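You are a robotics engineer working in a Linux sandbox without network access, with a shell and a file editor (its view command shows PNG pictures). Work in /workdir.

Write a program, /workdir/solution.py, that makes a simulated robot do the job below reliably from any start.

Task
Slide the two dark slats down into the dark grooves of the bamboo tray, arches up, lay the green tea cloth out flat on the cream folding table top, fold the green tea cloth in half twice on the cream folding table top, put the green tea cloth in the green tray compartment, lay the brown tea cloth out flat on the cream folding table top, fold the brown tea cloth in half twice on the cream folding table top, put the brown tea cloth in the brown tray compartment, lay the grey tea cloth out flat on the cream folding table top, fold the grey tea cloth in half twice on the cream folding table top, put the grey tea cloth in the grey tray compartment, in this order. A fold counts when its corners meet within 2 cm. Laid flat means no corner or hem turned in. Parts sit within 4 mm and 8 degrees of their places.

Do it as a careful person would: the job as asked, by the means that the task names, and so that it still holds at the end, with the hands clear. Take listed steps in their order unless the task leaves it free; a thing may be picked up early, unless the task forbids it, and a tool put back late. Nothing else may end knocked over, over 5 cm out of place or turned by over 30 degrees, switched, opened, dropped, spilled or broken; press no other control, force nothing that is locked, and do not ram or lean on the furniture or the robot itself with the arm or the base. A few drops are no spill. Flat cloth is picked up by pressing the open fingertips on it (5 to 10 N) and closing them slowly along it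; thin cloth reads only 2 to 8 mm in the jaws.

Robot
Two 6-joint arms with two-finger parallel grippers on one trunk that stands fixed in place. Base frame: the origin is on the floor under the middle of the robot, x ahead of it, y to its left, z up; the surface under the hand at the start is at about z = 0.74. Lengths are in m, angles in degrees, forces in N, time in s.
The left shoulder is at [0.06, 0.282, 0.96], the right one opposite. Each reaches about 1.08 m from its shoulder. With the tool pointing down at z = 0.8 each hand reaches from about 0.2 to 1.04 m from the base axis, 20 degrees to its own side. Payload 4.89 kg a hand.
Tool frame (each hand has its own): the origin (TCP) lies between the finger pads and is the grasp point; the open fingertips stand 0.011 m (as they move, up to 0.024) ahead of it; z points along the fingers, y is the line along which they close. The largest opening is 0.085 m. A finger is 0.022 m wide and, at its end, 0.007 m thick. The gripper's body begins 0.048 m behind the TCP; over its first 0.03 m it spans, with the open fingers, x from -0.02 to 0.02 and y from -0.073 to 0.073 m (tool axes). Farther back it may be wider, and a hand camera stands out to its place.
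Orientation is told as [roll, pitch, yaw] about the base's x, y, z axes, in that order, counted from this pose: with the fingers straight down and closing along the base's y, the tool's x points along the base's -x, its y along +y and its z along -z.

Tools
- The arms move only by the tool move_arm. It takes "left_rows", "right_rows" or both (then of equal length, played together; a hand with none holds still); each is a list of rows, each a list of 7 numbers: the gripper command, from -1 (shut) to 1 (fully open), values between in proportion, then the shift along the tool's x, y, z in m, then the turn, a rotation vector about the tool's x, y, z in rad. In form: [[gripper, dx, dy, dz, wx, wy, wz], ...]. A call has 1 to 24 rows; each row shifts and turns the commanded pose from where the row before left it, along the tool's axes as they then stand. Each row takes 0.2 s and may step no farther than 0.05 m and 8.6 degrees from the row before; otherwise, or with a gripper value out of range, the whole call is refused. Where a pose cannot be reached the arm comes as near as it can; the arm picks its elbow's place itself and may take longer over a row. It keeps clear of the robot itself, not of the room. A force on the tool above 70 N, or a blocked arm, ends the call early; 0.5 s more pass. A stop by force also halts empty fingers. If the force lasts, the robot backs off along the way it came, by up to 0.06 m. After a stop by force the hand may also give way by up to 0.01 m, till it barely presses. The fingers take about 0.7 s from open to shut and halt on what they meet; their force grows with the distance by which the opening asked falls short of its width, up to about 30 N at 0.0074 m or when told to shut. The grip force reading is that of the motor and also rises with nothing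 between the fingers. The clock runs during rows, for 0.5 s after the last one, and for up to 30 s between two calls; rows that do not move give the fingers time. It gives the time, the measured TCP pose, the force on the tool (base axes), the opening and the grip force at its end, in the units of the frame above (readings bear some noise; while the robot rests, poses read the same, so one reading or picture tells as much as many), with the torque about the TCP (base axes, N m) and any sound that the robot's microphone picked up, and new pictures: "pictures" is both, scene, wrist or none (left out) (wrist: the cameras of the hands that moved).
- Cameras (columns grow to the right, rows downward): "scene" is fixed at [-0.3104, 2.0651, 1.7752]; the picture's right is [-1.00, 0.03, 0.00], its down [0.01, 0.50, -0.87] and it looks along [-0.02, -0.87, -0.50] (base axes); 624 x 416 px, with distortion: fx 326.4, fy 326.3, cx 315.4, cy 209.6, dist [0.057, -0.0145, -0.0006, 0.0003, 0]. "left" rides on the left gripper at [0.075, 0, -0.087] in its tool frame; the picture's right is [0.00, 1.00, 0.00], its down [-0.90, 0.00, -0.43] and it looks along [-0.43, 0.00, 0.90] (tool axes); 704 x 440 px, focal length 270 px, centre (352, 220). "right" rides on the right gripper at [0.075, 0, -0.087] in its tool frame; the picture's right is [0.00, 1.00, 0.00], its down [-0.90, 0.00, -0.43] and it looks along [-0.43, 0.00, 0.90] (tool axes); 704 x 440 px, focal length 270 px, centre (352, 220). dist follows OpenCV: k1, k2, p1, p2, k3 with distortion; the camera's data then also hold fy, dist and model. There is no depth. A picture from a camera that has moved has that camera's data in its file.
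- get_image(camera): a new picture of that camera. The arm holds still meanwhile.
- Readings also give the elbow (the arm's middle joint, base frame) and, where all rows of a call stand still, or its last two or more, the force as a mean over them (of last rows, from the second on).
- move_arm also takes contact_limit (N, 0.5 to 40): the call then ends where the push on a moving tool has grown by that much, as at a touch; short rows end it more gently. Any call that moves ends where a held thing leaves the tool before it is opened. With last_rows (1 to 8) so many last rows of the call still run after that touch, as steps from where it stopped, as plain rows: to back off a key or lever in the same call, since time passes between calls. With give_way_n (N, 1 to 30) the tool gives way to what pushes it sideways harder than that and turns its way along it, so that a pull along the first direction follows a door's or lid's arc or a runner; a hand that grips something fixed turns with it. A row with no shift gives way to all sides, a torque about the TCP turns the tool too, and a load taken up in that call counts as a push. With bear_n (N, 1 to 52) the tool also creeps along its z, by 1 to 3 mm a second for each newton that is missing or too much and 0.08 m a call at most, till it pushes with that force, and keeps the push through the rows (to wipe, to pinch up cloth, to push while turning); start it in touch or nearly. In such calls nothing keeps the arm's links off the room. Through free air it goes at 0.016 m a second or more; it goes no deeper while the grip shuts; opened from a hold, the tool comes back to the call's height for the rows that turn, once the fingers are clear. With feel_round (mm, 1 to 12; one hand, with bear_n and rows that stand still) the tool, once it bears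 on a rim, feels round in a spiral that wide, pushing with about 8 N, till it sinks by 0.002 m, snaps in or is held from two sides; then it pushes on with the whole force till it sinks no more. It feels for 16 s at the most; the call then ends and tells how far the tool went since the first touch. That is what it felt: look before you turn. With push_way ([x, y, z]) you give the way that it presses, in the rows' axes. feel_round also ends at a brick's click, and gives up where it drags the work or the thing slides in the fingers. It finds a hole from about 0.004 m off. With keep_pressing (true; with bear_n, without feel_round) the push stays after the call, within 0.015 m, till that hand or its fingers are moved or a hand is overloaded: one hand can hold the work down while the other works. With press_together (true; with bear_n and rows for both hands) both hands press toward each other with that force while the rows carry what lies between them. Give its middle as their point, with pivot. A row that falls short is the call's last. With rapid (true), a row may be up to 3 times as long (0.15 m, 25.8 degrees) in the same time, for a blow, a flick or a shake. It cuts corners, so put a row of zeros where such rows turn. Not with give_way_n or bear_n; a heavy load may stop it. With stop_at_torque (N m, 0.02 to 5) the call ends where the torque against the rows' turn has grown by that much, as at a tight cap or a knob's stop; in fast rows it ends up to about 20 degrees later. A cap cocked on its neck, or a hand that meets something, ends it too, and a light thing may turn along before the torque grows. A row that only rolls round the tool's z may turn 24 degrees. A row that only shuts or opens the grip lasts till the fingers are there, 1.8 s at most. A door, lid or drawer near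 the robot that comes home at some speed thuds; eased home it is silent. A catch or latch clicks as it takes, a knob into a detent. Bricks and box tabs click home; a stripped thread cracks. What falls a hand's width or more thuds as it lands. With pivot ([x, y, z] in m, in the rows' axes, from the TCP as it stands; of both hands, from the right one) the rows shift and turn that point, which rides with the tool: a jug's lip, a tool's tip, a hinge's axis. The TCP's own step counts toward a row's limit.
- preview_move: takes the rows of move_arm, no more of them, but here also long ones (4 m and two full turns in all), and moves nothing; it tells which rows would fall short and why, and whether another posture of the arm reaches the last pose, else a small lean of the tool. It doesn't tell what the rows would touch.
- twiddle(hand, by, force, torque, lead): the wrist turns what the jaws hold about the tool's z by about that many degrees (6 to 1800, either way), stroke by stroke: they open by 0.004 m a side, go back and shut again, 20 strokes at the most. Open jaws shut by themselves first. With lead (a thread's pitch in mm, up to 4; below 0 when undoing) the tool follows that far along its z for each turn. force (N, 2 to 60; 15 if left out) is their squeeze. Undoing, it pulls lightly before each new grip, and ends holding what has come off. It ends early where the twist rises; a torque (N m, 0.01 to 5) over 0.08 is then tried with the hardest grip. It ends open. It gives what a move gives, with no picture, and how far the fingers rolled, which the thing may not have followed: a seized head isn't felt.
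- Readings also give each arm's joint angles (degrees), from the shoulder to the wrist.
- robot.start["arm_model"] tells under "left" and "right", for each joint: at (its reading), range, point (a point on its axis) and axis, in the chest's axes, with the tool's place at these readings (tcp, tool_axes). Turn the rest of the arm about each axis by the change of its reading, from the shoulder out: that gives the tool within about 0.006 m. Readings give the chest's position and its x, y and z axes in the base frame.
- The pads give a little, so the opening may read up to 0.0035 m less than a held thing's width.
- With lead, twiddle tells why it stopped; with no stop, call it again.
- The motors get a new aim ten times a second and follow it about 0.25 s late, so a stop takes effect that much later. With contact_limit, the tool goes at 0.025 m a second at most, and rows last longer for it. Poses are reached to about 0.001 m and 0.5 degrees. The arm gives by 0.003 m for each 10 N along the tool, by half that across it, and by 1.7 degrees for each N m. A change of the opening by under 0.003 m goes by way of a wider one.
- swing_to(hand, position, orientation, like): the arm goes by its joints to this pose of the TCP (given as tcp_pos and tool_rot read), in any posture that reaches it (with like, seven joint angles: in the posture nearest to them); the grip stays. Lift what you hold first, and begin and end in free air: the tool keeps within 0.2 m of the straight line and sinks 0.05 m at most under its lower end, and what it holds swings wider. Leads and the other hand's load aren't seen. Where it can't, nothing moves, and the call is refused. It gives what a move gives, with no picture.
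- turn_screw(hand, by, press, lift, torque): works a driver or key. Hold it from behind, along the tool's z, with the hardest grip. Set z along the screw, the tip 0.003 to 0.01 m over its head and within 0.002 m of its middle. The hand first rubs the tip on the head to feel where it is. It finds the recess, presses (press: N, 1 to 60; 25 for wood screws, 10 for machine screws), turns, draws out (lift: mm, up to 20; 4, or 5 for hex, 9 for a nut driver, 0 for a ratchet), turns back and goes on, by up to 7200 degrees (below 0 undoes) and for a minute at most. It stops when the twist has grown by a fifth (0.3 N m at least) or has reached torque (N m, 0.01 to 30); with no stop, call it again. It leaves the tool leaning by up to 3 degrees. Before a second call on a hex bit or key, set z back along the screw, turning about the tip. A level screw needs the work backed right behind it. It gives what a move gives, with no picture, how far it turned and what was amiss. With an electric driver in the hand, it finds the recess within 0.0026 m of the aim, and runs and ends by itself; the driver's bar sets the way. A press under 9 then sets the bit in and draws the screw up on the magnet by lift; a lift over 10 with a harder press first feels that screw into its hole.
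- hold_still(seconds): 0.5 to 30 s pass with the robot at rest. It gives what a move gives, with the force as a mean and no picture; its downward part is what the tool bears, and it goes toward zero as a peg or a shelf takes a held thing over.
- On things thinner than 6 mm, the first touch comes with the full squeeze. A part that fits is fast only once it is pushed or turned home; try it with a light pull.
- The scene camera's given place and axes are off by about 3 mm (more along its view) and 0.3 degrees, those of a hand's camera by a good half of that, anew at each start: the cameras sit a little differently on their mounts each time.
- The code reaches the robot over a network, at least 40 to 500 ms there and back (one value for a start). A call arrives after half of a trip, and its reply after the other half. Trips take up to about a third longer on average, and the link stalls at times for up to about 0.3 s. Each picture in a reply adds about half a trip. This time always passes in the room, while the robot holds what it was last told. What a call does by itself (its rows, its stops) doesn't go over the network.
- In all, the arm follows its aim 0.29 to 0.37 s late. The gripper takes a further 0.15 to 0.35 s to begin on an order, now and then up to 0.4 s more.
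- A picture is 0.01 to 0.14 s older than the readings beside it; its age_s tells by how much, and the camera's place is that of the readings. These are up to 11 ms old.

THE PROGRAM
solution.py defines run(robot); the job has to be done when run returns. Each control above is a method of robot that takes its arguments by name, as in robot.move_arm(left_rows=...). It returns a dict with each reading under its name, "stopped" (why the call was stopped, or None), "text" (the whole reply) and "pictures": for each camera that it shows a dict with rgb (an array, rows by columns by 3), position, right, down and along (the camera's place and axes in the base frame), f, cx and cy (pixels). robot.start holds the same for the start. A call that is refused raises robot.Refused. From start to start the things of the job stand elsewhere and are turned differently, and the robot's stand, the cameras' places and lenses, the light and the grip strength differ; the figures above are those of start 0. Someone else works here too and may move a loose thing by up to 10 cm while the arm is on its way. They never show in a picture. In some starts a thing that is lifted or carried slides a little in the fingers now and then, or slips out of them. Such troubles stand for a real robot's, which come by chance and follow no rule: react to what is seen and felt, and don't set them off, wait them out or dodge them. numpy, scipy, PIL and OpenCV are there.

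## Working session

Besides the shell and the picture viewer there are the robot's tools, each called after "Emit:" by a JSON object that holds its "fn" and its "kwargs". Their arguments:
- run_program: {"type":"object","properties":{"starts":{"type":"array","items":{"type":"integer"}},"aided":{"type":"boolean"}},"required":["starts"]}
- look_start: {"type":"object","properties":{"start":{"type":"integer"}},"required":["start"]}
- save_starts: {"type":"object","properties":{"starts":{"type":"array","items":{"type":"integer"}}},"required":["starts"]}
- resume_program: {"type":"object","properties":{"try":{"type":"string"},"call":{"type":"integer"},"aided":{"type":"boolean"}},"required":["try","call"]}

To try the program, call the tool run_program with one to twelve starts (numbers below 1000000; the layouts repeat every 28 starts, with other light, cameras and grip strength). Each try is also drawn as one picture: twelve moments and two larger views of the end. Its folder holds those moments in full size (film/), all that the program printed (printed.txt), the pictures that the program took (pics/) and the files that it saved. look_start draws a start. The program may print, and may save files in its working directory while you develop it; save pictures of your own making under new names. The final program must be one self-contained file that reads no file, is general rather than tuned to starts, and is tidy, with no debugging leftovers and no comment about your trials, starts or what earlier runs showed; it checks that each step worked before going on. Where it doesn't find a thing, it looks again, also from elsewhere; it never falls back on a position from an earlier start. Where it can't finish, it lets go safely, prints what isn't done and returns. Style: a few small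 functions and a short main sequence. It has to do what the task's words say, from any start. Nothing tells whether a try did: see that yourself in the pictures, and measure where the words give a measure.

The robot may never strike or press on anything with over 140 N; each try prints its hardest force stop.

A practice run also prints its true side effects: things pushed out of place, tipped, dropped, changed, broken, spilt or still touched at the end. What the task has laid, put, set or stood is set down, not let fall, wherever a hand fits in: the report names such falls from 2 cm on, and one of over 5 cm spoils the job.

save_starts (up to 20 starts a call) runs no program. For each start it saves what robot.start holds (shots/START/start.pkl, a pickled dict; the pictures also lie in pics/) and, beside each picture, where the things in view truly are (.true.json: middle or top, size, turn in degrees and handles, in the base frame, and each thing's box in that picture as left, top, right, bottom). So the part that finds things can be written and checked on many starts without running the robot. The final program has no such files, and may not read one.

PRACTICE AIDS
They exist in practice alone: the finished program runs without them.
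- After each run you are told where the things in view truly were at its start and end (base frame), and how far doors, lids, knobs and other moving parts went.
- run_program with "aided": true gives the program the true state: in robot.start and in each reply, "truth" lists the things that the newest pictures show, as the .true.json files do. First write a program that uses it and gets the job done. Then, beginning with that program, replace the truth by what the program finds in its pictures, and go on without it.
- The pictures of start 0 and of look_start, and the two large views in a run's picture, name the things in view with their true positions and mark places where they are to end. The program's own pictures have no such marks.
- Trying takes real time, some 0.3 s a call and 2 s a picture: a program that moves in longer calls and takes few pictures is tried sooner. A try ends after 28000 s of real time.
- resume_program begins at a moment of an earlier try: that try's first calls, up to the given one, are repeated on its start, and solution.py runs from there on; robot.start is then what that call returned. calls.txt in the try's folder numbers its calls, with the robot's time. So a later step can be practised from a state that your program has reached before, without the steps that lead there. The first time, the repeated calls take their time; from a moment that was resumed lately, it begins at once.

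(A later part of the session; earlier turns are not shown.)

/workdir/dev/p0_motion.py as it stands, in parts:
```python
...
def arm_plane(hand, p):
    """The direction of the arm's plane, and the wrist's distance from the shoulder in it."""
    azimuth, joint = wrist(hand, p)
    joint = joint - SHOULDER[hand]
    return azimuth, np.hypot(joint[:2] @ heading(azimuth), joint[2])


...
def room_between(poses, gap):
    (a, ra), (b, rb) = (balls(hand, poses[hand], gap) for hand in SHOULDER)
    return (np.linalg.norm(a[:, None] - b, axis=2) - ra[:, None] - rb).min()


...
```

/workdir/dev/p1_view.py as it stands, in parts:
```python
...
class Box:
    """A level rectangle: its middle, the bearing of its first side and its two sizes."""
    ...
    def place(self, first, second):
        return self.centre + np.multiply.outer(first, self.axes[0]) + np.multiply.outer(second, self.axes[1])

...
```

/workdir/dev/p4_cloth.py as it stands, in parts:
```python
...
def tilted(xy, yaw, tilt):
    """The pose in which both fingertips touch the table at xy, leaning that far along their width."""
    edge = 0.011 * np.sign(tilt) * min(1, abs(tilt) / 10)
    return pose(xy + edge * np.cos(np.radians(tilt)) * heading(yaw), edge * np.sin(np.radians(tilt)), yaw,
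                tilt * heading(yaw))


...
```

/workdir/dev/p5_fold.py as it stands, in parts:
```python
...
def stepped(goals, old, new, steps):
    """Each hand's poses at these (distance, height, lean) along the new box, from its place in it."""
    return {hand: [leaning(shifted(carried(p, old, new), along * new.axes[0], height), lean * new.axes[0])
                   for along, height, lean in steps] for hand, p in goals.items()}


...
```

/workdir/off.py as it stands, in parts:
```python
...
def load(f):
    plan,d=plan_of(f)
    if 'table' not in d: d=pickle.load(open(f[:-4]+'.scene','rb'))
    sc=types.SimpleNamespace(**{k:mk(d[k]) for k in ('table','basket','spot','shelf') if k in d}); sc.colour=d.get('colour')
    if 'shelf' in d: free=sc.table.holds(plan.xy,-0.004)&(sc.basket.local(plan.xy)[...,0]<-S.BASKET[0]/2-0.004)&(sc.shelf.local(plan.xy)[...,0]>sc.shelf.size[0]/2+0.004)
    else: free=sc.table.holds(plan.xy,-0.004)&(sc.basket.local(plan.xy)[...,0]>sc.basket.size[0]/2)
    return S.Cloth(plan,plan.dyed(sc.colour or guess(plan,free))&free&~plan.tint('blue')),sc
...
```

```bash
cd /workdir; cat dev/p1_view.py dev/p1b_survey.py dev/p3_clothsee.py
```

```text
# ---------------------------------------------------------------- pictures

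CAMERA_PLACE = np.array([0.075, 0, -0.087])
OWN_FINGERS = np.array([[0, 440], [0, 385], [70, 335], [165, 322], [190, 305], [226, 248], [266, 248], [266, 300],
                        [240, 365], [250, 400], [280, 372], [424, 372], [454, 400], [464, 365], [438, 300],
                        [438, 248], [478, 248], [514, 305], [539, 322], [634, 335], [704, 385], [704, 440]])

# Red and blue against green, as logarithms, with the table top as white.
TINTS = {'cream': (0, 0), 'green': (-0.36, -0.25), 'brown': (0.37, -0.17), 'grey': (-0.05, 0.105), 'blue': (-0.27, 0.25),
         'bamboo': (0.2, -0.47)}


def project(pic, points):
    rel = points - pic['position']
    depth = np.maximum(rel @ pic['along'], 1e-3)
    return np.stack([pic['cx'] + pic['f'] * (rel @ pic['right']) / depth,
                     pic['cy'] + pic['f'] * (rel @ pic['down']) / depth], -1) - 0.5


def viewpoint(hand, xy, height, yaw, tilt=-10):
    """The pose from which the camera, that high, has xy in the middle of the picture's free part."""
    p = pose((0, 0), 0, yaw, tilt * heading(yaw))
    camera = np.append(xy - height * np.tan(np.radians(tilt + 10)) * heading(yaw), TABLE_Z + height)
    p[:3] = camera - axes(p) @ (CAMERA_PLACE - TIP * UP)
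    while arm_plane(hand, p)[1] > ARM_SPAN:
        p[:2] -= 0.005 * unit(p[:2] - SHOULDER[hand][:2])
    return p


def hidden(pic, arms, hand):
    """The pixels that the hand's own open fingers and the other hand cover."""
    mask = cv2.fillPoly(np.zeros(pic['rgb'].shape[:2], np.uint8), [OWN_FINGERS], 1)
    other = 'left' if hand == 'right' else 'right'
    p, half = arms.where(other), arms.width(other) / 2
    blocks = [((-0.014, 0.014), (-half - 0.012, half + 0.012), (-0.04, 0.002)),
              ((-0.022, 0.022), (-0.075, 0.075), (-0.11, -0.045)),
              ((-0.06, 0.06), (-0.07, 0.07), (-0.34, -0.11)),
              ((0.03, 0.105), (-0.03, 0.03), (-0.16, -0.095))]
    for block in blocks:
        corners = p[:3] + np.stack(np.meshgrid(*block), -1).reshape(-1, 3) @ axes(p).T
        corners = corners[(corners - pic['position']) @ pic['along'] > 0.02]
        if len(corners) > 2:
            cv2.fillConvexPoly(mask, cv2.convexHull(project(pic, corners).astype(np.int32)), 1)
    return mask


class Plan:
    """A picture redrawn as a map of a level plane, with the base's x to the right and y downward."""

    def __init__(self, pic, covered, centre, half, height=0.002, cell=0.001):
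        self.pic, self.covered = pic, covered
        self.origin, self.cell, self.height = np.asarray(centre)[:2] - half, cell, height
        steps = np.arange(int(2 * half / cell)) * cell
        self.xy = self.origin + np.stack(np.meshgrid(steps, steps), -1)
        pixels = project(pic, np.dstack([self.xy, np.full(self.xy.shape[:2], TABLE_Z + height)])).astype(np.float32)
        self.rgb = cv2.remap(np.asarray(pic['rgb'], np.float32), pixels, None, cv2.INTER_LINEAR)
        self.seen = cv2.remap(1 - covered, pixels, None, cv2.INTER_NEAREST) > 0
        free = np.asarray(pic['rgb'])[covered == 0][::7]
        white = np.median(free[free.min(1) >= np.percentile(free.min(1), 90)], 0)
        shade = np.log((cv2.GaussianBlur(self.rgb, (0, 0), 0.7) + 3) / np.float32(white + 3))
        self.dark, self.hue = -shade.mean(2), shade[..., ::2] - shade[..., 1:2]

    def tint(self, name):
        """The cells whose colour is nearer to that one than to the others."""
        nearest = np.argmin([np.linalg.norm(self.hue - np.float32(tint), axis=2) for tint in TINTS.values()], 0)
        return self.seen & (nearest == list(TINTS).index(name))

    def dyed(self, name):
        """The cells that have more of that colour than of the table's."""
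        tint = np.float32(TINTS[name])
        return self.seen & (cv2.GaussianBlur(self.hue @ tint / (tint @ tint), (0, 0), 1) > 0.45)

    def lowered(self, height):
        """Where the camera's rays through the cells meet the level plane at that height."""
        eye = self.pic['position'] - TABLE_Z * UP
        return eye[:2] + (self.xy - eye[:2]) * (eye[2] - height) / (eye[2] - self.height)

    def at(self, layer, xy):
        cells = (np.asarray(xy) - self.origin) / self.cell
        return ndimage.map_coordinates(layer, [cells[..., 1].ravel(), cells[..., 0].ravel()],
                                       order=1).reshape(cells.shape[:-1])

    def outline(self, mask):
        contours = cv2.findContours(mask.astype(np.uint8), cv2.RETR_EXTERNAL, cv2.CHAIN_APPROX_NONE)[0]
        return self.origin + max(contours, key=cv2.contourArea)[:, 0] * self.cell


class Box:
    """A level rectangle: its middle, the bearing of its first side and its two sizes."""

    def __init__(self, centre, angle, size):
        self.centre, self.angle, self.size = np.array(centre[:2], float), angle, np.array(size, float)
        self.axes = np.array([heading(angle), heading(angle + 90)])

    def place(self, first, second):
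        return self.centre + np.multiply.outer(first, self.axes[0]) + np.multiply.outer(second, self.axes[1])

    def local(self, xy):
        return (xy - self.centre) @ self.axes.T

    def holds(self, xy, margin=0.):
        return np.all(np.abs(self.local(xy)) < self.size / 2 + margin, -1)


def box_round(points, angle):
    """The smallest box round the points, with its first side within 45 degrees of the angle."""
    angle += wrap(cv2.minAreaRect((points * 1000).astype(np.float32))[2] - angle, 90)
    frame = Box((0, 0), angle, (0, 0))
    low, high = frame.local(points).min(0), frame.local(points).max(0)
    return Box(frame.place(*(low + high) / 2), angle, high - low)


def disc(radius):
    return cv2.getStructuringElement(cv2.MORPH_ELLIPSE, (2 * radius + 1, 2 * radius + 1))


def grown(mask, radius):
    return cv2.dilate(mask.astype(np.uint8), disc(radius)) > 0


def opened(mask, radius):
    return cv2.morphologyEx(mask.astype(np.uint8), cv2.MORPH_OPEN, disc(radius)) > 0


def hull(mask):
    filled = mask.astype(np.uint8)
    return cv2.fillConvexPoly(filled, cv2.convexHull(cv2.findNonZero(filled)), 1) > 0 if mask.any() else mask


def largest(mask):
    labels, count = ndimage.label(mask)
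    return labels == 1 + np.argmax(np.bincount(labels.ravel())[1:]) if count else mask > 0


def blob(mask, bridge, speck=1):
    """The largest patch of the mask, with specks left out and gaps bridged, by radii in cells."""
    return largest(~opened(~opened(mask, speck), bridge))


def cluster(mask, reach, speck=1):
    """The largest group of patches that lie within twice that many cells of each other."""
    mask = opened(mask, speck)
    return largest(ndimage.distance_transform_edt(~mask) < reach) & mask


def look(arms, hand, xy, height, yaw, half, level=0.002, cell=0.001, others=None):
    """The plan round xy, at that level over the table, from a camera that high."""
    arms.travel({hand: viewpoint(hand, xy, height, yaw), **(others or {})}, {hand: OPEN})
    pic = arms.picture(hand)
    plan = Plan(pic, hidden(pic, arms, hand), xy, half, level, cell)
    plan.name = keep(hand, pic=pic, cov=np.packbits(hidden(pic, arms, hand)), args=(xy, half, level, cell), truth=arms.truth)  #dbg
    return plan


# ---------------------------------------------------------------- the tray and the table

COLOURS = ('green', 'brown', 'grey')
TRAY = (0.182, 0.502)
FLOOR = 0.007                       # of the tray, over the table
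PAD = (0.145, 0.135)                # the coloured patch in a compartment
PITCH = 0.165                       # from one compartment to the next
TABLE = (1.2, 0.69)
OVERHEAD = 0.26                     # slats and grooves are seen from the same height, so that the camera's errors cancel
AWAY = pose((0.6, 0.36), 0.3, -60)  # where the left hand waits while the right one surveys


def patches(plan, mask, least, speck=1):
    """The cells of each patch of the mask that has at least that area."""
    labels, count = ndimage.label(opened(mask, speck))
    return [labels == k for k in 1 + np.flatnonzero(np.bincount(labels.ravel())[1:] * plan.cell ** 2 > least)]


def find_pads(plan):
    """The boxes of the coloured patches that are seen whole within the tray's bamboo, by colour."""
    pads = {}
    for hole in patches(plan, plan.seen & ~plan.tint('bamboo'), 0.85 * np.prod(PAD), 5):
        hue = np.median(plan.hue[hole], 0)
        points = plan.xy[blob(hole & (np.linalg.norm(plan.hue - hue, axis=2) < 0.14), 2, 2)]
        box = box_round(points, 0) if len(points) else None
        if box and np.allclose(sorted(box.size), sorted(PAD), atol=0.008):
            pads[min(COLOURS, key=lambda colour: np.linalg.norm(hue - TINTS[colour]))] = Box(points.mean(0), box.angle, PAD)
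    return pads


def tray_angle(a, b):
    """The bearing across the tray, given two points along it, such that its second axis points to the robot."""
    return bearing((a - b) * np.sign(np.linalg.norm(b) - np.linalg.norm(a))) - 90


def find_tray(arms, scene):
    """Finds the tray, first roughly by its bamboo and then from above, and the order of its compartments."""
    pic = arms.picture('right')
    plan = Plan(pic, hidden(pic, arms, 'right'), arms.aim['right'], 0.5, FLOOR, 0.002)
    for elsewhere in product((0.55, 0.72), (-0.25, -0.05, -0.45)):
        bamboo = cluster(plan.tint('bamboo'), 8)
        xy, angle = np.array(elsewhere), 0
        if bamboo.sum() * plan.cell ** 2 > 0.006:
            box = box_round(plan.xy[bamboo], 0)
            xy, angle = box.centre, tray_angle(box.centre, box.centre + 0.01 * box.axes[np.argmax(box.size)])
        plan = look(arms, 'right', xy, 0.42, angle, 0.45, FLOOR, 0.0015, {'left': AWAY})
        pads = {colour: pad.centre for colour, pad in find_pads(plan).items()}
        if len(pads) == 3:
            ends = max(combinations(pads.values(), 2), key=lambda pair: dist(*pair))
            scene.tray = Box(np.mean(ends, 0), tray_angle(*ends), TRAY)
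            scene.places = {colour: PITCH * round(scene.tray.local(xy)[1] / PITCH) for colour, xy in pads.items()}
            return
    raise Trouble('the tray is not to be seen')


def sight_tray(arms, scene, along):
    """Looks straight down on the tray at that place along it, and corrects its box by the nearest empty compartments."""
    is_found = False
    for height in (OVERHEAD, 0.42, OVERHEAD, 0.5, OVERHEAD):
        tray = scene.tray
        if is_found and height > OVERHEAD:
            continue
        plan = look(arms, 'right', tray.place(0, along), height, tray.angle, 0.75 * height, FLOOR)
        pads = sorted(((scene.places[colour], pad) for colour, pad in find_pads(plan).items()),
                      key=lambda pair: abs(pair[0] - along))[:2]
        if pads:
            middles = [pad.centre for _, pad in pads]
            angle = tray_angle(*middles) if len(pads) > 1 else tray.angle + wrap(pads[0][1].angle - tray.angle, 90)
            scene.tray = Box(np.mean([pad.centre - place * heading(angle + 90) for place, pad in pads], 0), angle, TRAY)
            is_found = True
            log(plan.name, 'tray', len(pads), scene.tray.centre * 1000, scene.tray.angle)  #dbg
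        if is_found and height == OVERHEAD and dist(scene.tray.place(0, along), tray.place(0, along)) < 0.008:
            return plan
    raise Trouble("the tray's compartments are not to be seen")


def find_table(arms, scene):
    """Finds the table's front edge, to the left of the tray."""
    tray = scene.tray
    for along in (0.4, 0.5, 0.3):
        plan = look(arms, 'left', tray.place(along, 0.2), 0.46, tray.angle - 180, 0.5, 0., 0.002)
        top = blob(plan.seen & (plan.dark < 0.7), 4, 3)
        lines = tray.place(*np.meshgrid(along + np.linspace(-0.15, 0.25, 40), np.arange(0.65, 0.1, -0.002), indexing='ij'))
        edge = lines[np.arange(40), np.argmax(plan.at(top * 1., lines) > 0.5, 1)]
        dx, dy, *point = cv2.fitLine(np.float32(edge * 1000), cv2.DIST_L1, 0, 0.01, 0.001).ravel()
        line = Box(np.array(point) / 1000, tray.angle + wrap(bearing((dx, dy)) - tray.angle, 180), (2, 0.008))
        if np.sum(line.holds(edge) & (plan.at(plan.seen * 1., edge + 0.015 * tray.axes[1]) > 0.5)) > 20:
            end = line.local(tray.centre)[0] - TRAY[0] / 2 - 0.02
            scene.table = Box(line.place(end + TABLE[0] / 2, -TABLE[1] / 2 - 0.003), line.angle, TABLE)
            return
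    raise Trouble("the table's edge is not to be seen")


# ---------------------------------------------------------------- seeing cloth

SIDE = 0.245                        # of a tea cloth
STRIPE = 0.0175                     # from a hem to the stripe along it


def grain(lines):
    """A complex number: its size, up to 1, tells how parallel the lines are; its angle is twice the bearing across them."""
    down, right = np.gradient(cv2.GaussianBlur(lines * 1., (0, 0), 2))
    slope = right + 1j * down
    return (slope ** 2).sum() / max(1e-9, (abs(slope) ** 2).sum())


class Tip:
    """A point of a cloth's outline; score tells how much it looks like a corner of the cloth itself."""

    def __init__(self, index, xy, inward, angle):
        self.index, self.xy, self.inward, self.angle = index, xy, inward, angle
        self.score, self.held = 0., False


class Cloth:
    """What one picture shows of a cloth, given the cells that have its colour."""

    def __init__(self, plan, cells):
        self.plan, self.mask = plan, ndimage.binary_fill_holes(blob(cells, 7, 2))
        self.area = self.mask.sum() * plan.cell ** 2
        self.outline = plan.outline(self.mask) if self.area > 0.002 else None
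        self.depth = cv2.distanceTransform(self.mask.astype(np.uint8), cv2.DIST_L2, 5) * plan.cell
        if self.outline is not None:
            ridges = cv2.morphologyEx(-plan.dark, cv2.MORPH_TOPHAT, disc(7))
            self.stripes = np.clip(ridges / max(0.1, np.percentile(ridges[self.mask], 95)) * 2 - 0.4, 0, 1)

    def corner_fit(self, xy, inward):
        """How well the picture of a corner, with its stripe, fits near that place and bearing."""
        run = np.arange(0.006, 0.043, 0.004)
        beside = lambda *offsets: np.array([[(a, b) for a in run] for b in offsets])
        edges = [np.concatenate([beside(b), beside(b)[..., ::-1]]) for b in (0.004, -0.004)]
        shifts = np.stack(np.meshgrid(*[np.arange(-0.004, 0.0041, 0.002)] * 2), -1).reshape(-1, 1, 1, 2)
        best = (0, inward)
        for handed, turn, spread in product((1, -1), range(-15, 16, 5), (39, 45, 51)):
            frame = np.array([heading(inward + turn - spread * handed), heading(inward + turn + spread * handed)])
            read = lambda layer, lines: self.plan.at(layer, xy + shifts + lines @ frame)
            inside, outside = (read(self.depth, lines).clip(0, 0.001).mean((1, 2)) * 1000 for lines in edges)
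            stripe = read(self.stripes, beside(STRIPE - 0.002, STRIPE + 0.002)).max(1).mean(1)
            plain = 1 - read(self.stripes, beside(0.006, STRIPE + 0.011, STRIPE + 0.02)).mean((1, 2))
            best = max(best, ((inside ** 3 * (1 - outside) ** 2 * stripe ** 2 * plain ** 3).max(), inward + turn))
        return best

    def point(self, index):
        back, ahead = (self.outline[(index + k) % len(self.outline)] - self.outline[index] for k in (-18, 18))
        angle = (bearing(ahead) - bearing(back)) % 360
        return Tip(index, self.outline[index], bearing(back) + angle / 2, angle)

    def sharp_points(self):
        points = [self.point(k) for k in range(len(self.outline))]
        angles = np.array([point.angle + 1e-6 * point.index for point in points])
        tips = [points[k] for k in np.flatnonzero(angles == ndimage.minimum_filter1d(angles, 31, mode='wrap'))
                if angles[k] < 135]
        for tip in tips:
            tip.score, tip.inward = self.corner_fit(tip.xy, tip.inward)
        return tips

    def corners(self, angle):
        """The box round the cloth, and the points of the outline that lie farthest into its corners, in turn."""
        box = box_round(self.outline, angle)
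        return box, [self.point(np.argmax(self.outline @ heading(box.angle + turn))) for turn in (135, 45, -45, -135)]

    def arc(self, a, b):
        """The shorter stretch of the outline between two of its points."""
        low, high = sorted((a.index, b.index))
        return min(self.outline[low:high + 1], np.vstack([self.outline[high:], self.outline[:low + 1]]), key=len)

    def bow(self, a, b):
        """How far the outline strays from the straight line between two of its points."""
        return np.abs((self.arc(a, b) - a.xy) @ heading(bearing(b.xy - a.xy) + 90)).max()

    def pinch_place(self, xy, across, gap, inset):
        """The place nearest to xy at which both open fingertips, closing along across, stand on cloth."""
        places = xy + np.stack(np.meshgrid(*[np.arange(-0.05, 0.051, 0.0015)] * 2), -1).reshape(-1, 2)
        reach = (gap / 2 + 0.0035) * heading(across)
        depth = np.minimum(*(self.plan.at(self.depth, places + side * reach) for side in (1, -1)))
        return places[np.argmin(np.linalg.norm(places - xy, axis=1) + 20 * np.maximum(0, inset - depth))]
```

```bash
cd /workdir; cat dev/p2_scene.py; cat cs.py td.py faketest.py
```

```text
# ---------------------------------------------------------------- the basket

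BASKET = (0.155, 0.52)
RIM = 0.035                         # its height


def plan_work(scene):
    """Picks the place to fold at, where both hands reach, and the basket's two places: on it and aside."""
    table, tray = scene.table, scene.tray
    wall, front = table.local(tray.centre)[0] + tray.size[0] / 2, table.size[1] / 2
    scene.spot = Box(table.place(wall + 0.06 + SIDE / 2, front - 0.07 - SIDE / 2), table.angle, (SIDE, SIDE))
    scene.near, scene.aside = (Box(table.place(wall + gap + BASKET[0] / 2, front - 0.02 - BASKET[1] / 2), table.angle, BASKET)
                               for gap in (0.055, 0.44))
    scene.shelf = Box(table.place(wall - 0.1, 0), table.angle, (0.2, table.size[1]))
    scene.park = {'left': pose(scene.spot.place(0.2, 0.17), 0.22, table.angle - 180),
                  'right': pose(scene.spot.place(-0.3, -0.08), 0.13, table.angle)}


def find_basket(arms, scene, xy):
    """Looks at the basket from above, and again from over its middle if it lies elsewhere."""
    for _ in range(4):
        plan = look(arms, 'left', xy, 0.46, scene.table.angle - 180, 0.36, RIM, 0.0015,
                    {'right': scene.park['right']} if arms.gap['right'] else None)
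        blue = cluster(plan.tint('blue') & scene.table.holds(plan.xy, 0.03), 40)
        if blue.any():
            basket = box_round(plan.xy[blue], scene.table.angle)
            log(plan.name, 'basket', scene.table.local(basket.centre), basket.angle, basket.size)  #dbg
            if np.allclose(basket.size, BASKET, atol=0.02) and dist(basket.centre, xy) < 0.06:
                scene.basket = basket
                return plan
            xy = basket.centre
    raise Trouble('the basket is not to be seen')


def slide_basket(arms, scene, goal, side, along):
    """Takes the basket by its left (1) or right (-1) wall and slides it over the table to that box."""
    there = lambda: dist(scene.basket.centre, goal.centre) < 0.02 and abs(scene.basket.angle - goal.angle) < 4
    if arms.gap['right']:
        arms.travel({'right': scene.park['right']})
    for _ in range(4):
        if not there():
            grips = [pose(box.place(side * (BASKET[0] / 2 - 0.002), along), RIM - 0.016, box.angle - 90)
                     for box in (scene.basket, goal)]
            arms.travel({'left': grips[0]}, {'left': 0.02})
            if arms.move({'left': [raised(grips[0], 0.03), grips[0]]}, step=0.03):
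                arms.grip(['left'], 0)
                if holding(arms, ['left']):
                    arms.move({'left': grips[1:]}, step=0.025, turn=2)
                    scene.basket = goal
                arms.grip(['left'], 0.02)
        plan = find_basket(arms, scene, scene.basket.centre)
        if there():
            return plan
    raise Trouble('the basket cannot be slid')


def corner_pose(scene, tip):
    """The right hand's pose for pinching up that corner inside the basket, or None."""
    basket = scene.basket
    inward = np.sign(basket.axes @ heading(tip.inward))
    place = basket.local(tip.xy) + inward * (0.014, 0.024)
    if abs(place[1]) < BASKET[1] / 2 - 0.045:
        xy = basket.place(np.clip(place[0], -0.052, 0.052), place[1])
        return next((p for p in (raised(tilted(xy, basket.angle, tilt), 0.004) for tilt in range(0, 20, 3))
                     if reaches('right', p)), None)


def take_from_basket(arms, scene):
    """Pinches up the cloth by its plainest corner; gives the bearing from that corner into the cloth, or None."""
    whole = slide_basket(arms, scene, scene.near, -1, 0.13)
    cells = heap_cells(scene, whole)
    if not cells.any():
        return None
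    xy = whole.xy[cells].mean(0)
    close = look(arms, 'right', xy, 0.3, scene.basket.angle, 0.2, 0.005, others={'left': scene.park['left']})
    cloths = [Cloth(plan, heap_cells(scene, plan)) for plan in (close, Plan(whole.pic, whole.covered, xy, 0.2, 0.005))]
    tips = [tip for cloth in cloths if cloth.outline is not None for tip in cloth.sharp_points()]
    for tip in sorted(tips, key=lambda tip: 0.1 * scene.misses * RANDOM.normal() - tip.score):
        goal = corner_pose(scene, tip)
        if goal is not None:
            draw(close.name, cloths[0], [goal], tips); log(close.name, 'fetch', scene.colour, tip.score, scene.basket.local(tip.xy))  #dbg
            return tip.inward if pinch(arms, {'right': goal}, gap=0.03) else None


def heap_cells(scene, plan):
    cells = blob(plan.tint(scene.colour) & scene.basket.holds(plan.xy, -0.004), round(0.008 / plan.cell), 2)
    return cells & (cells.sum() * plan.cell ** 2 > 0.003)


def take_stray(arms, scene):
    """Looks over the tray and the table for the cloth and pinches it up where no wall is near; False if it isn't seen."""
    tray = scene.tray
    for place in ((0.05, scene.places[scene.colour]), (0.25, 0.1), (0.2, -0.15)):
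        plan = look(arms, 'right', tray.place(*place), 0.4, tray.angle, 0.35, FLOOR, others={'left': scene.park['left']})
        local, patch = tray.local(plan.xy), Box(tray.place(0, scene.places[scene.colour]), tray.angle, PAD)
        cells = plan.dyed(scene.colour) & plan.tint(scene.colour) & scene.table.holds(plan.xy, -0.004)
        cells &= ~patch.holds(plan.xy, 0.004) | grown(stripes(plan) & patch.holds(plan.xy, -0.006), 25)
        depth = ndimage.distance_transform_edt(blob(cells, 5, 4))
        free = ~tray.holds(plan.xy, 0.028) | (np.abs(local[..., 0]) < 0.055) & (np.abs(wrap(local[..., 1], PITCH)) < 0.05)
        free &= ~scene.basket.holds(plan.xy, 0.028) & (np.linalg.norm(plan.xy - SHOULDER['right'][:2], axis=2) < 0.95)
        if (depth * free).max() > 12:
            xy = plan.xy.reshape(-1, 2)[np.argmax(depth * free)]
            goal = in_reach('right', pose(xy, 0.004 + FLOOR * tray.holds(xy), bearing(xy - SHOULDER['right'][:2])))
            log(plan.name, 'stray', tray.local(xy))  #dbg
            pinch(arms, {'right': goal})
            return True
    return False


def fetch(arms, scene):
    """Lifts the cloth out of the basket, or from where it has got to, and draws it out on the cleared table."""
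    for scene.misses in range(6):
        is_new, scene.is_new = scene.is_new, False
        if is_new or heap_cells(scene, find_basket(arms, scene, scene.basket.centre)).any():
            inward = take_from_basket(arms, scene)
        else:
            slide_basket(arms, scene, scene.aside, -1, 0.13)
            inward = None
            free_fingers(arms, scene)
            if not take_stray(arms, scene):
                return []
        if holding(arms, ['right']) and not arms.gap['right']:
            path = hang(arms, scene, 'right', inward)
            if holding(arms, ['right']):
                slide_basket(arms, scene, scene.aside, -1, 0.13)
                return drag(arms, 'right', path)
    raise Trouble(f'the {scene.colour} cloth cannot be picked up')
import sys,re,glob,numpy as np,cv2,off,pickle,os
S=off.S
def get(name):
    f=glob.glob(f'runs/{name}_*.pkl')[0]
    if os.path.exists(f[:-4]+'.scene'): return off.load(f)[0]
    A,da=off.plan_of(f); c=np.array(da['args'][0]); h=np.median(A.hue[np.linalg.norm(A.xy-c,axis=2)<0.04],0)
    col=min(S.COLOURS,key=lambda k:np.linalg.norm(h-S.TINTS[k])); r=A.pic['right']
    return S.cloth_on_patch(A,S.Box(c,45+S.wrap(S.bearing(r)-45,90),S.PAD),col)
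def tile(name,n,half=0.095,angle=45):
    cl=get(name); pl=cl.plan; P=S.free_corners(cl,angle); c=S.box_round(cl.outline,45).centre; ax=np.array([S.heading(angle),S.heading(angle+90)])
    g=np.stack(np.meshgrid(np.linspace(-half,half,n),np.linspace(half,-half,n)),-1); xy=c+g@ax
    im=np.dstack([pl.at(pl.rgb[...,k],xy) for k in (2,1,0)]); m=pl.at(cl.depth,xy)>0.005
    im=np.clip(im*130/np.median(im[m].max(1)),0,255).astype(np.uint8).copy()
    px=lambda p:(int(round((((p-c)@ax[0])/half+1)*(n-1)/2)),int(round((1-((p-c)@ax[1])/half)*(n-1)/2)))
    for p in cl.outline[::6]: cv2.circle(im,px(p),0,(0,255,255),1)
    for p in P[:-1]: cv2.circle(im,px(p),3,(0,0,255),1)
    cv2.circle(im,px(P[-1]),3,(255,0,0),1)
    s=np.linalg.norm(P[:,None]-P,axis=2).max()*1000
    cv2.putText(im,f'{name[9:]}  {s:.0f}',(3,14),0,0.5,(0,0,0),2); return im,s
if __name__=='__main__':
    cols,n=int(sys.argv[1]),int(sys.argv[2]); ims=[tile(a,n)[0] for a in sys.argv[3:]]
    while len(ims)%cols: ims.append(ims[0]*0)
    cv2.imwrite('v/a.jpg',np.vstack([np.hstack(ims[i:i+cols]) for i in range(0,len(ims),cols)]))
import sys,re,glob,numpy as np,cv2,off
S=off.S
def cases(run):
    out=[]
    for d in sorted(glob.glob(f'runs/{run}_start*')):
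        b=None;n=0
        for l in open(d+'/log.txt'):
            m=re.match(r'(k\d+)_right tray',l)
            if m: b=m[1]
            m=re.match(r'(k\d+)_right intray',l)
            if m: out.append((d,b,m[1],S.COLOURS[n]))
            if l.startswith('PLACED'): n+=1
    return out
def view(plan,layer,c,half,n):
    g=np.stack(np.meshgrid(np.linspace(-half,half,n),np.linspace(half,-half,n)),-1)
    return plan.at(layer*1.,c+g@(np.array([[1,1],[-1,1]])/2**.5))
if __name__=='__main__':
  ims=[]
  for d,b,a,col in cases(sys.argv[1])[:28]:
    B,_=off.plan_of(f'{d}/{b}_right.pkl'); A,da=off.plan_of(f'{d}/{a}_right.pkl'); c=np.array(da['args'][0])
    dd=B.at(B.dark,A.xy)-A.dark; bam=A.tint('bamboo'); off0=np.median(dd[bam]); dd-=off0
    mid=np.linalg.norm(A.xy-c,axis=2)<0.04
    print(d[5:],a,col,round(off0,2),np.percentile(dd[mid],[5,50]).round(2),np.median(A.hue[mid],0).round(2),np.median(B.hue[np.linalg.norm(B.xy-c,axis=2)<0.04],0).round(2))
    im=np.clip(128+view(A,dd,c,0.1,220)*350,0,255).astype(np.uint8); cv2.putText(im,d[-3:]+' '+col,(3,14),0,0.5,255,1); ims.append(im)
  cv2.imwrite('v/a.jpg',np.vstack([np.hstack(ims[i:i+7]) for i in range(0,28,7)]))
import sys; sys.path.insert(0,'/workdir')
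import fake, solution as S, numpy as np, cv2, os, re
st=int(sys.argv[1])
R=fake.Fake(st); T=R.start['truth']
tr=[t for t in T if 'tray' in t['name']]
bk=[t for t in T if t['name']=='brown tea cloth'][0]
ty=[t for t in T if t['name'].endswith('tray')][0]
tray=S.Box(ty.get('centre',ty.get('top')),45,S.TRAY)
W={'basket':S.Box(bk.get('centre',bk.get('top')),45,S.BASKET),'cloth':None,'sc':None,'n':0,'in':[]}
h=.1225
SH={'kite':[(-.045,-.21),(-.1,-.11),(.045,.12),(.07,-.16)],'tri':[(-h,-h),(-h,h),(h,-h)],'near':[(-h,-h),(-h,h),(.07,h),(h,.07),(h,-h)],'flat':[(-h,-h),(-h,h),(h,h),(h,-h)],
    'half':[(-h+.01,-.02),(-h+.01,.105),(h+.01,.105),(h+.01,-.02)],'quarter':[(-.04,-.02),(-.04,.1),(0.08,.1),(0.08,-.02)]}
COL={'green':(42,62,48),'brown':(72,49,41),'grey':(74,78,87)}
front=W['basket'].place(0,0.28)
def pic(p):
    im=np.full((440,704,3),50,np.uint8)
    q=lambda B,pts,z:[S.project(p,np.array([[*B.place(*x),z] for x in pts])).astype(np.int32)]
    rect=lambda a,b,u=0,v=0:[(u-a,v-b),(u-a,v+b),(u+a,v+b),(u+a,v-b)]
    F=S.Box(front,45,(1,1))
    for u in np.arange(-.6,.6,.05):
        for v in np.arange(-.665,0,.05):
            if (np.array([*F.place(u,v),.74])-p['position'])@p['along']>0.1: cv2.fillPoly(im,q(F,rect(.026,.025,u,v),.74),(160,160,160))
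    if (np.array([*tray.centre,.74])-p['position'])@p['along']>0.15:
        cv2.fillPoly(im,q(tray,rect(.091,.251),.747),(170,140,87))
        for v,c in((.165,'green'),(0,'brown'),(-.165,'grey')):
            cv2.fillPoly(im,q(tray,rect(.0725,.0675,0,v),.747),COL[c])
            if c in W['in']:
                for k in(-.04,.012): cv2.fillPoly(im,q(tray,rect(.06,.002,0,v+k),.747),(150,150,150))
    B=W['basket']; cv2.fillPoly(im,q(B,rect(.0775,.26),.775),(62,85,112))
    for v,c in((.17,'green'),(0,'brown'),(-.17,'grey')):
        if c not in W['in'] and not (W['cloth'] and W['sc'].colour==c): cv2.fillPoly(im,q(B,rect(.06,.06,0,v),.76),COL[c])
    if W['cloth']:
        B=W['sc'].spot; m=cv2.fillPoly(np.zeros((440,704),np.uint8),q(B,SH[W['cloth']],.742),1); c=np.zeros_like(im); c[:]=COL[W['sc'].colour]
        for v in np.linspace(-.104,.104,5): cv2.fillPoly(c,q(B,rect(.125,.002,0,v),.742),(150,150,150))
        im[m>0]=c[m>0]
    return im
R.pic=pic
def after(name,f):
    g=getattr(S,name)
    def w(*a,**k):
        r=g(*a,**k); W['sc']=a[1] if hasattr(a[1],'spot') else W['sc']; f(*a); return r
    setattr(S,name,w)
g0=S.find_basket
def fb(A,sc,xy):
    if sc.basket: W['basket']=sc.basket
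    return g0(A,sc,xy)
S.find_basket=fb
after('fetch',lambda *a:W.update(cloth='kite'))
after('lift_by_one',lambda *a:W.update(cloth='kite'))
after('lift_by_two',lambda *a:W.update(cloth={'kite':'tri','tri':'near','near':'flat','flat':'flat'}[W['cloth']]))
after('lay_doubled',lambda *a:W.update(cloth={'flat':'half','half':'quarter'}[W['cloth']]))
if hasattr(S,'carry'): after('is_in_tray',lambda *a:(W.update(cloth=None),W['in'].append(a[1].colour)))
after('put_in_tray',lambda *a:(W.update(cloth=None),W['in'].append(a[1].colour)))
after('fold_first',lambda *a:0)
if hasattr(S,'SLOPES'):
    f2=S.look_at_square; S.look_at_square=lambda *a:(W.update(cloth='quarter'),f2(*a))[1]
S.seat_slats=lambda *a:None
w0=R.move_arm
def mv(**k):
    r=w0(**k)
    if W['cloth'] in ('quarter','half') and r['right_width']<0.003: r['right_width']=0.003
    return r
R.move_arm=mv
if len(sys.argv)>2:
    ic=S.is_caught; S.is_caught=lambda *a: ic(*a) or True
    ff=S.fold_first
    def f1(A,sc,c): S.free_fingers(A,sc); return ff(A,sc,c)
    S.fold_first=f1
S.run(R)
```

```bash
cd /workdir; cat off.py; python3 - <<'E'
import off,glob,pickle,numpy as np
S=off.S
spots=[]
for d in sorted(glob.glob('runs/02[247]_start*')):
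    f=sorted(glob.glob(d+'/*.scene'))
    if f:
        s=pickle.load(open(f[0],'rb'))['spot']; spots.append(S.Box(s['centre'],s['angle'],s['size']))
print(len(spots))
B=((0.21,0.135,0),(0.21,0.03,0),(0.16,0.03,20),(0.11,0.025,35),(0.03,0.015,43),(0,0.009,43),(-0.03,0.015,43),(-0.04,0.035,43))
F=((0.225,0.135,0),(0.14,0.095,10),(0.09,0.06,25),(0.05,0.028,43),(0.02,0.011,43),(0,0.009,43),(-0.03,0.015,43),(-0.04,0.035,43))
for name,slope,sense,ends in (('B',B,-1,[(-0.06,0.03),(-0.06,0.05),(-0.03,0.05),(0,0.05)]),('F',F,1,[(-0.06,0.105),(-0.06,0.03),(-0.03,0.03),(0,0.03),(-0.06,-0.03)])):
  for end in ends:
    for lr,ll in ((0,12),(0,20),(0,28),(6,20)):
        rooms=[];spans=[]
        for sp in spots:
            line=S.Box(sp.place(-0.01,0.045),sp.angle,(1,1))
            goals={'right':S.tilted(line.place(0,-0.05),line.angle+90,lr),'left':S.tilted(line.place(0,0.055),line.angle-90,ll)}
            new=S.Box(sp.place(*end),sp.angle-90,(1,1))
            sl=np.array(slope)*[sense,1,sense]
            if name=='B': sl[:3,0]+=end[1]-0.03
            w=S.stepped(goals,line,new,sl)
            rooms.append([S.room_between({h:w[h][k] for h in w},0.) for k in range(len(sl))])
            spans.append([[S.arm_plane(h,p)[1] for p in w[h]] for h in ('right','left')])
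        print(name,end,lr,ll,'room',(np.min(rooms,0)*1000).round(),'R',(np.max(spans,0)[0].max()*1000).round(),'L',(np.max(spans,0)[1]*1000).round())
E
```

```text
"""offline helpers"""
import sys,glob,pickle,types,numpy as np,cv2,time,os
sys.path.insert(0,'/workdir')
import solution as S
def mk(d): return S.Box(d['centre'],d['angle'],d['size'])
def plan_of(f):
    d=pickle.load(open(f,'rb')); pic=d['pic']; cov=np.unpackbits(d['cov']).reshape(pic['rgb'].shape[:2])
    p=S.Plan(pic,cov,*d.get('args',(d.get('xy'),0.3))); p.name='/tmp/o/x'; return p,d
def load(f):
    plan,d=plan_of(f)
    if 'table' not in d: d=pickle.load(open(f[:-4]+'.scene','rb'))
    sc=types.SimpleNamespace(**{k:mk(d[k]) for k in ('table','basket','spot','shelf') if k in d}); sc.colour=d.get('colour')
    if 'shelf' in d: free=sc.table.holds(plan.xy,-0.004)&(sc.basket.local(plan.xy)[...,0]<-S.BASKET[0]/2-0.004)&(sc.shelf.local(plan.xy)[...,0]>sc.shelf.size[0]/2+0.004)
    else: free=sc.table.holds(plan.xy,-0.004)&(sc.basket.local(plan.xy)[...,0]>sc.basket.size[0]/2)
    return S.Cloth(plan,plan.dyed(sc.colour or guess(plan,free))&free&~plan.tint('blue')),sc
def guess(plan,free):
    m=S.blob((plan.dark>0.55)&free&plan.seen,3,3); h=np.median(plan.hue[m],0)
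    return min(('green','brown','grey'),key=lambda c:np.linalg.norm(h-S.TINTS[c]))
def montage(w=250,cols=8,crop=None,out='/workdir/v/a.jpg'):
    from PIL import Image,ImageDraw
    fs=sorted(glob.glob('/tmp/o/*.jpg')); W=Image.new('RGB',(cols*w,(len(fs)+cols-1)//cols*w))
    for i,f in enumerate(fs):
        im=Image.open(f); im=(im.crop(crop) if crop else im).resize((w,w),Image.LANCZOS); ImageDraw.Draw(im).text((2,2),f[7:-4],fill=(255,255,0)); W.paste(im,(i%cols*w,i//cols*w))
    W.save(out,quality=88)
def fresh(): os.makedirs('/tmp/o',exist_ok=True); os.system('rm -f /tmp/o/*')
36
B (-0.06, 0.03) 0 12 room [-24. -24.   2.  21.  21.  21.  21.  21.] R 717.0 L [475. 443. 572. 681. 789. 817. 846. 857.]
B (-0.06, 0.03) 0 20 room [ 5.  5. 30. 39. 39. 39. 39. 39.] R 717.0 L [498. 467. 590. 695. 799. 827. 855. 866.]
B (-0.06, 0.03) 0 28 room [38. 38. 57. 57. 57. 57. 57. 57.] R 717.0 L [522. 493. 607. 707. 808. 835. 863. 873.]
B (-0.06, 0.03) 6 20 room [24. 24. 46. 46. 46. 46. 46. 46.] R 694.0 L [498. 467. 590. 695. 799. 827. 855. 866.]
B (-0.06, 0.05) 0 12 room [-24. -24.   2.  19.  21.  21.  21.  21.] R 717.0 L [475. 443. 572. 663. 770. 798. 827. 838.]
B (-0.06, 0.05) 0 20 room [ 5.  5. 30. 39. 39. 39. 39. 39.] R 717.0 L [498. 467. 590. 677. 781. 808. 837. 847.]
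B (-0.06, 0.05) 0 28 room [38. 38. 57. 57. 57. 57. 57. 57.] R 717.0 L [522. 493. 607. 689. 790. 817. 844. 855.]
B (-0.06, 0.05) 6 20 room [24. 24. 46. 46. 46. 46. 46. 46.] R 694.0 L [498. 467. 590. 677. 781. 808. 837. 847.]
B (-0.03, 0.05) 0 12 room [-27. -27.  -1.  17.  21.  21.  21.  21.] R 745.0 L [492. 461. 586. 675. 781. 809. 837. 848.]
B (-0.03, 0.05) 0 20 room [ 3.  3. 28. 39. 39. 39. 39. 39.] R 745.0 L [516. 486. 606. 691. 793. 820. 848. 859.]
B (-0.03, 0.05) 0 28 room [36. 36. 57. 57. 57. 57. 57. 57.] R 745.0 L [541. 513. 624. 705. 803. 830. 857. 868.]
B (-0.03, 0.05) 6 20 room [22. 22. 45. 46. 46. 46. 46. 46.] R 723.0 L [516. 486. 606. 691. 793. 820. 848. 859.]
B (0, 0.05) 0 12 room [-29. -29.  -4.  14.  21.  21.  21.  21.] R 773.0 L [509. 479. 602. 689. 793. 820. 849. 859.]
B (0, 0.05) 0 20 room [ 1.  1. 25. 39. 39. 39. 39. 39.] R 773.0 L [535. 506. 622. 705. 806. 833. 861. 871.]
B (0, 0.05) 0 28 room [35. 35. 57. 57. 57. 57. 57. 57.] R 773.0 L [561. 534. 642. 721. 818. 844. 871. 881.]
B (0, 0.05) 6 20 room [20. 20. 43. 46. 46. 46. 46. 46.] R 751.0 L [535. 506. 622. 705. 806. 833. 861. 871.]
F (-0.06, 0.105) 0 12 room [ 15.   4.  -9. -22. -29. -33. -40. -42.] R 727.0 L [785. 653. 539. 449. 424. 406. 379. 369.]
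F (-0.06, 0.105) 0 20 room [ 39.  28.  14.  -1.  -5.  -8. -11. -12.] R 727.0 L [799. 670. 560. 470. 445. 429. 404. 395.]
F (-0.06, 0.105) 0 28 room [57. 55. 41. 28. 26. 25. 24. 24.] R 727.0 L [814. 690. 584. 497. 473. 458. 435. 427.]
F (-0.06, 0.105) 6 20 room [46. 46. 33. 19. 14. 12.  9.  8.] R 704.0 L [799. 670. 560. 470. 445. 429. 404. 395.]
F (-0.06, 0.03) 0 12 room [ 20.  10.   1.  -8. -13. -17. -23. -25.] R 724.0 L [854. 721. 608. 518. 492. 474. 446. 435.]
F (-0.06, 0.03) 0 20 room [39. 35. 23. 12.  7.  3. -1. -3.] R 724.0 L [867. 737. 626. 536. 511. 493. 467. 457.]
F (-0.06, 0.03) 0 28 room [57. 57. 49. 36. 33. 31. 28. 27.] R 724.0 L [881. 755. 648. 560. 535. 519. 493. 484.]
F (-0.06, 0.03) 6 20 room [46. 46. 42. 30. 26. 23. 18. 17.] R 703.0 L [867. 737. 626. 536. 511. 493. 467. 457.]
F (-0.03, 0.03) 0 12 room [ 17.   7.  -3. -12. -17. -21. -27. -29.] R 751.0 L [864. 733. 621. 532. 507. 489. 462. 452.]
F (-0.03, 0.03) 0 20 room [39. 32. 20.  8.  3.  0. -4. -5.] R 751.0 L [878. 750. 641. 552. 527. 510. 484. 475.]
F (-0.03, 0.03) 0 28 room [57. 57. 46. 34. 31. 29. 27. 26.] R 751.0 L [893. 769. 664. 577. 553. 537. 513. 504.]
F (-0.03, 0.03) 6 20 room [46. 46. 38. 27. 23. 20. 16. 14.] R 730.0 L [878. 750. 641. 552. 527. 510. 484. 475.]
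F (0, 0.03) 0 12 room [ 15.   4.  -6. -16. -21. -25. -30. -32.] R 779.0 L [875. 746. 636. 548. 523. 506. 479. 470.]
F (0, 0.03) 0 20 room [39. 29. 17.  5.  1. -2. -6. -7.] R 779.0 L [891. 764. 657. 569. 545. 528. 503. 494.]
F (0, 0.03) 0 28 room [57. 56. 44. 32. 29. 28. 26. 25.] R 779.0 L [906. 784. 681. 595. 572. 556. 533. 525.]
F (0, 0.03) 6 20 room [46. 46. 35. 24. 20. 17. 14. 13.] R 758.0 L [891. 764. 657. 569. 545. 528. 503. 494.]
F (-0.06, -0.03) 0 12 room [ 21.  15.   7.   2.  -3.  -6. -11. -13.] R 748.0 L [910. 777. 664. 573. 547. 529. 500. 489.]
F (-0.06, -0.03) 0 20 room [39. 39. 29. 21. 16. 13.  8.  7.] R 748.0 L [922. 792. 681. 591. 565. 547. 519. 509.]
F (-0.06, -0.03) 0 28 room [57. 57. 54. 43. 40. 37. 34. 33.] R 748.0 L [935. 809. 701. 613. 587. 570. 544. 534.]
F (-0.06, -0.03) 6 20 room [46. 46. 46. 39. 35. 32. 27. 26.] R 727.0 L [922. 792. 681. 591. 565. 547. 519. 509.]
```

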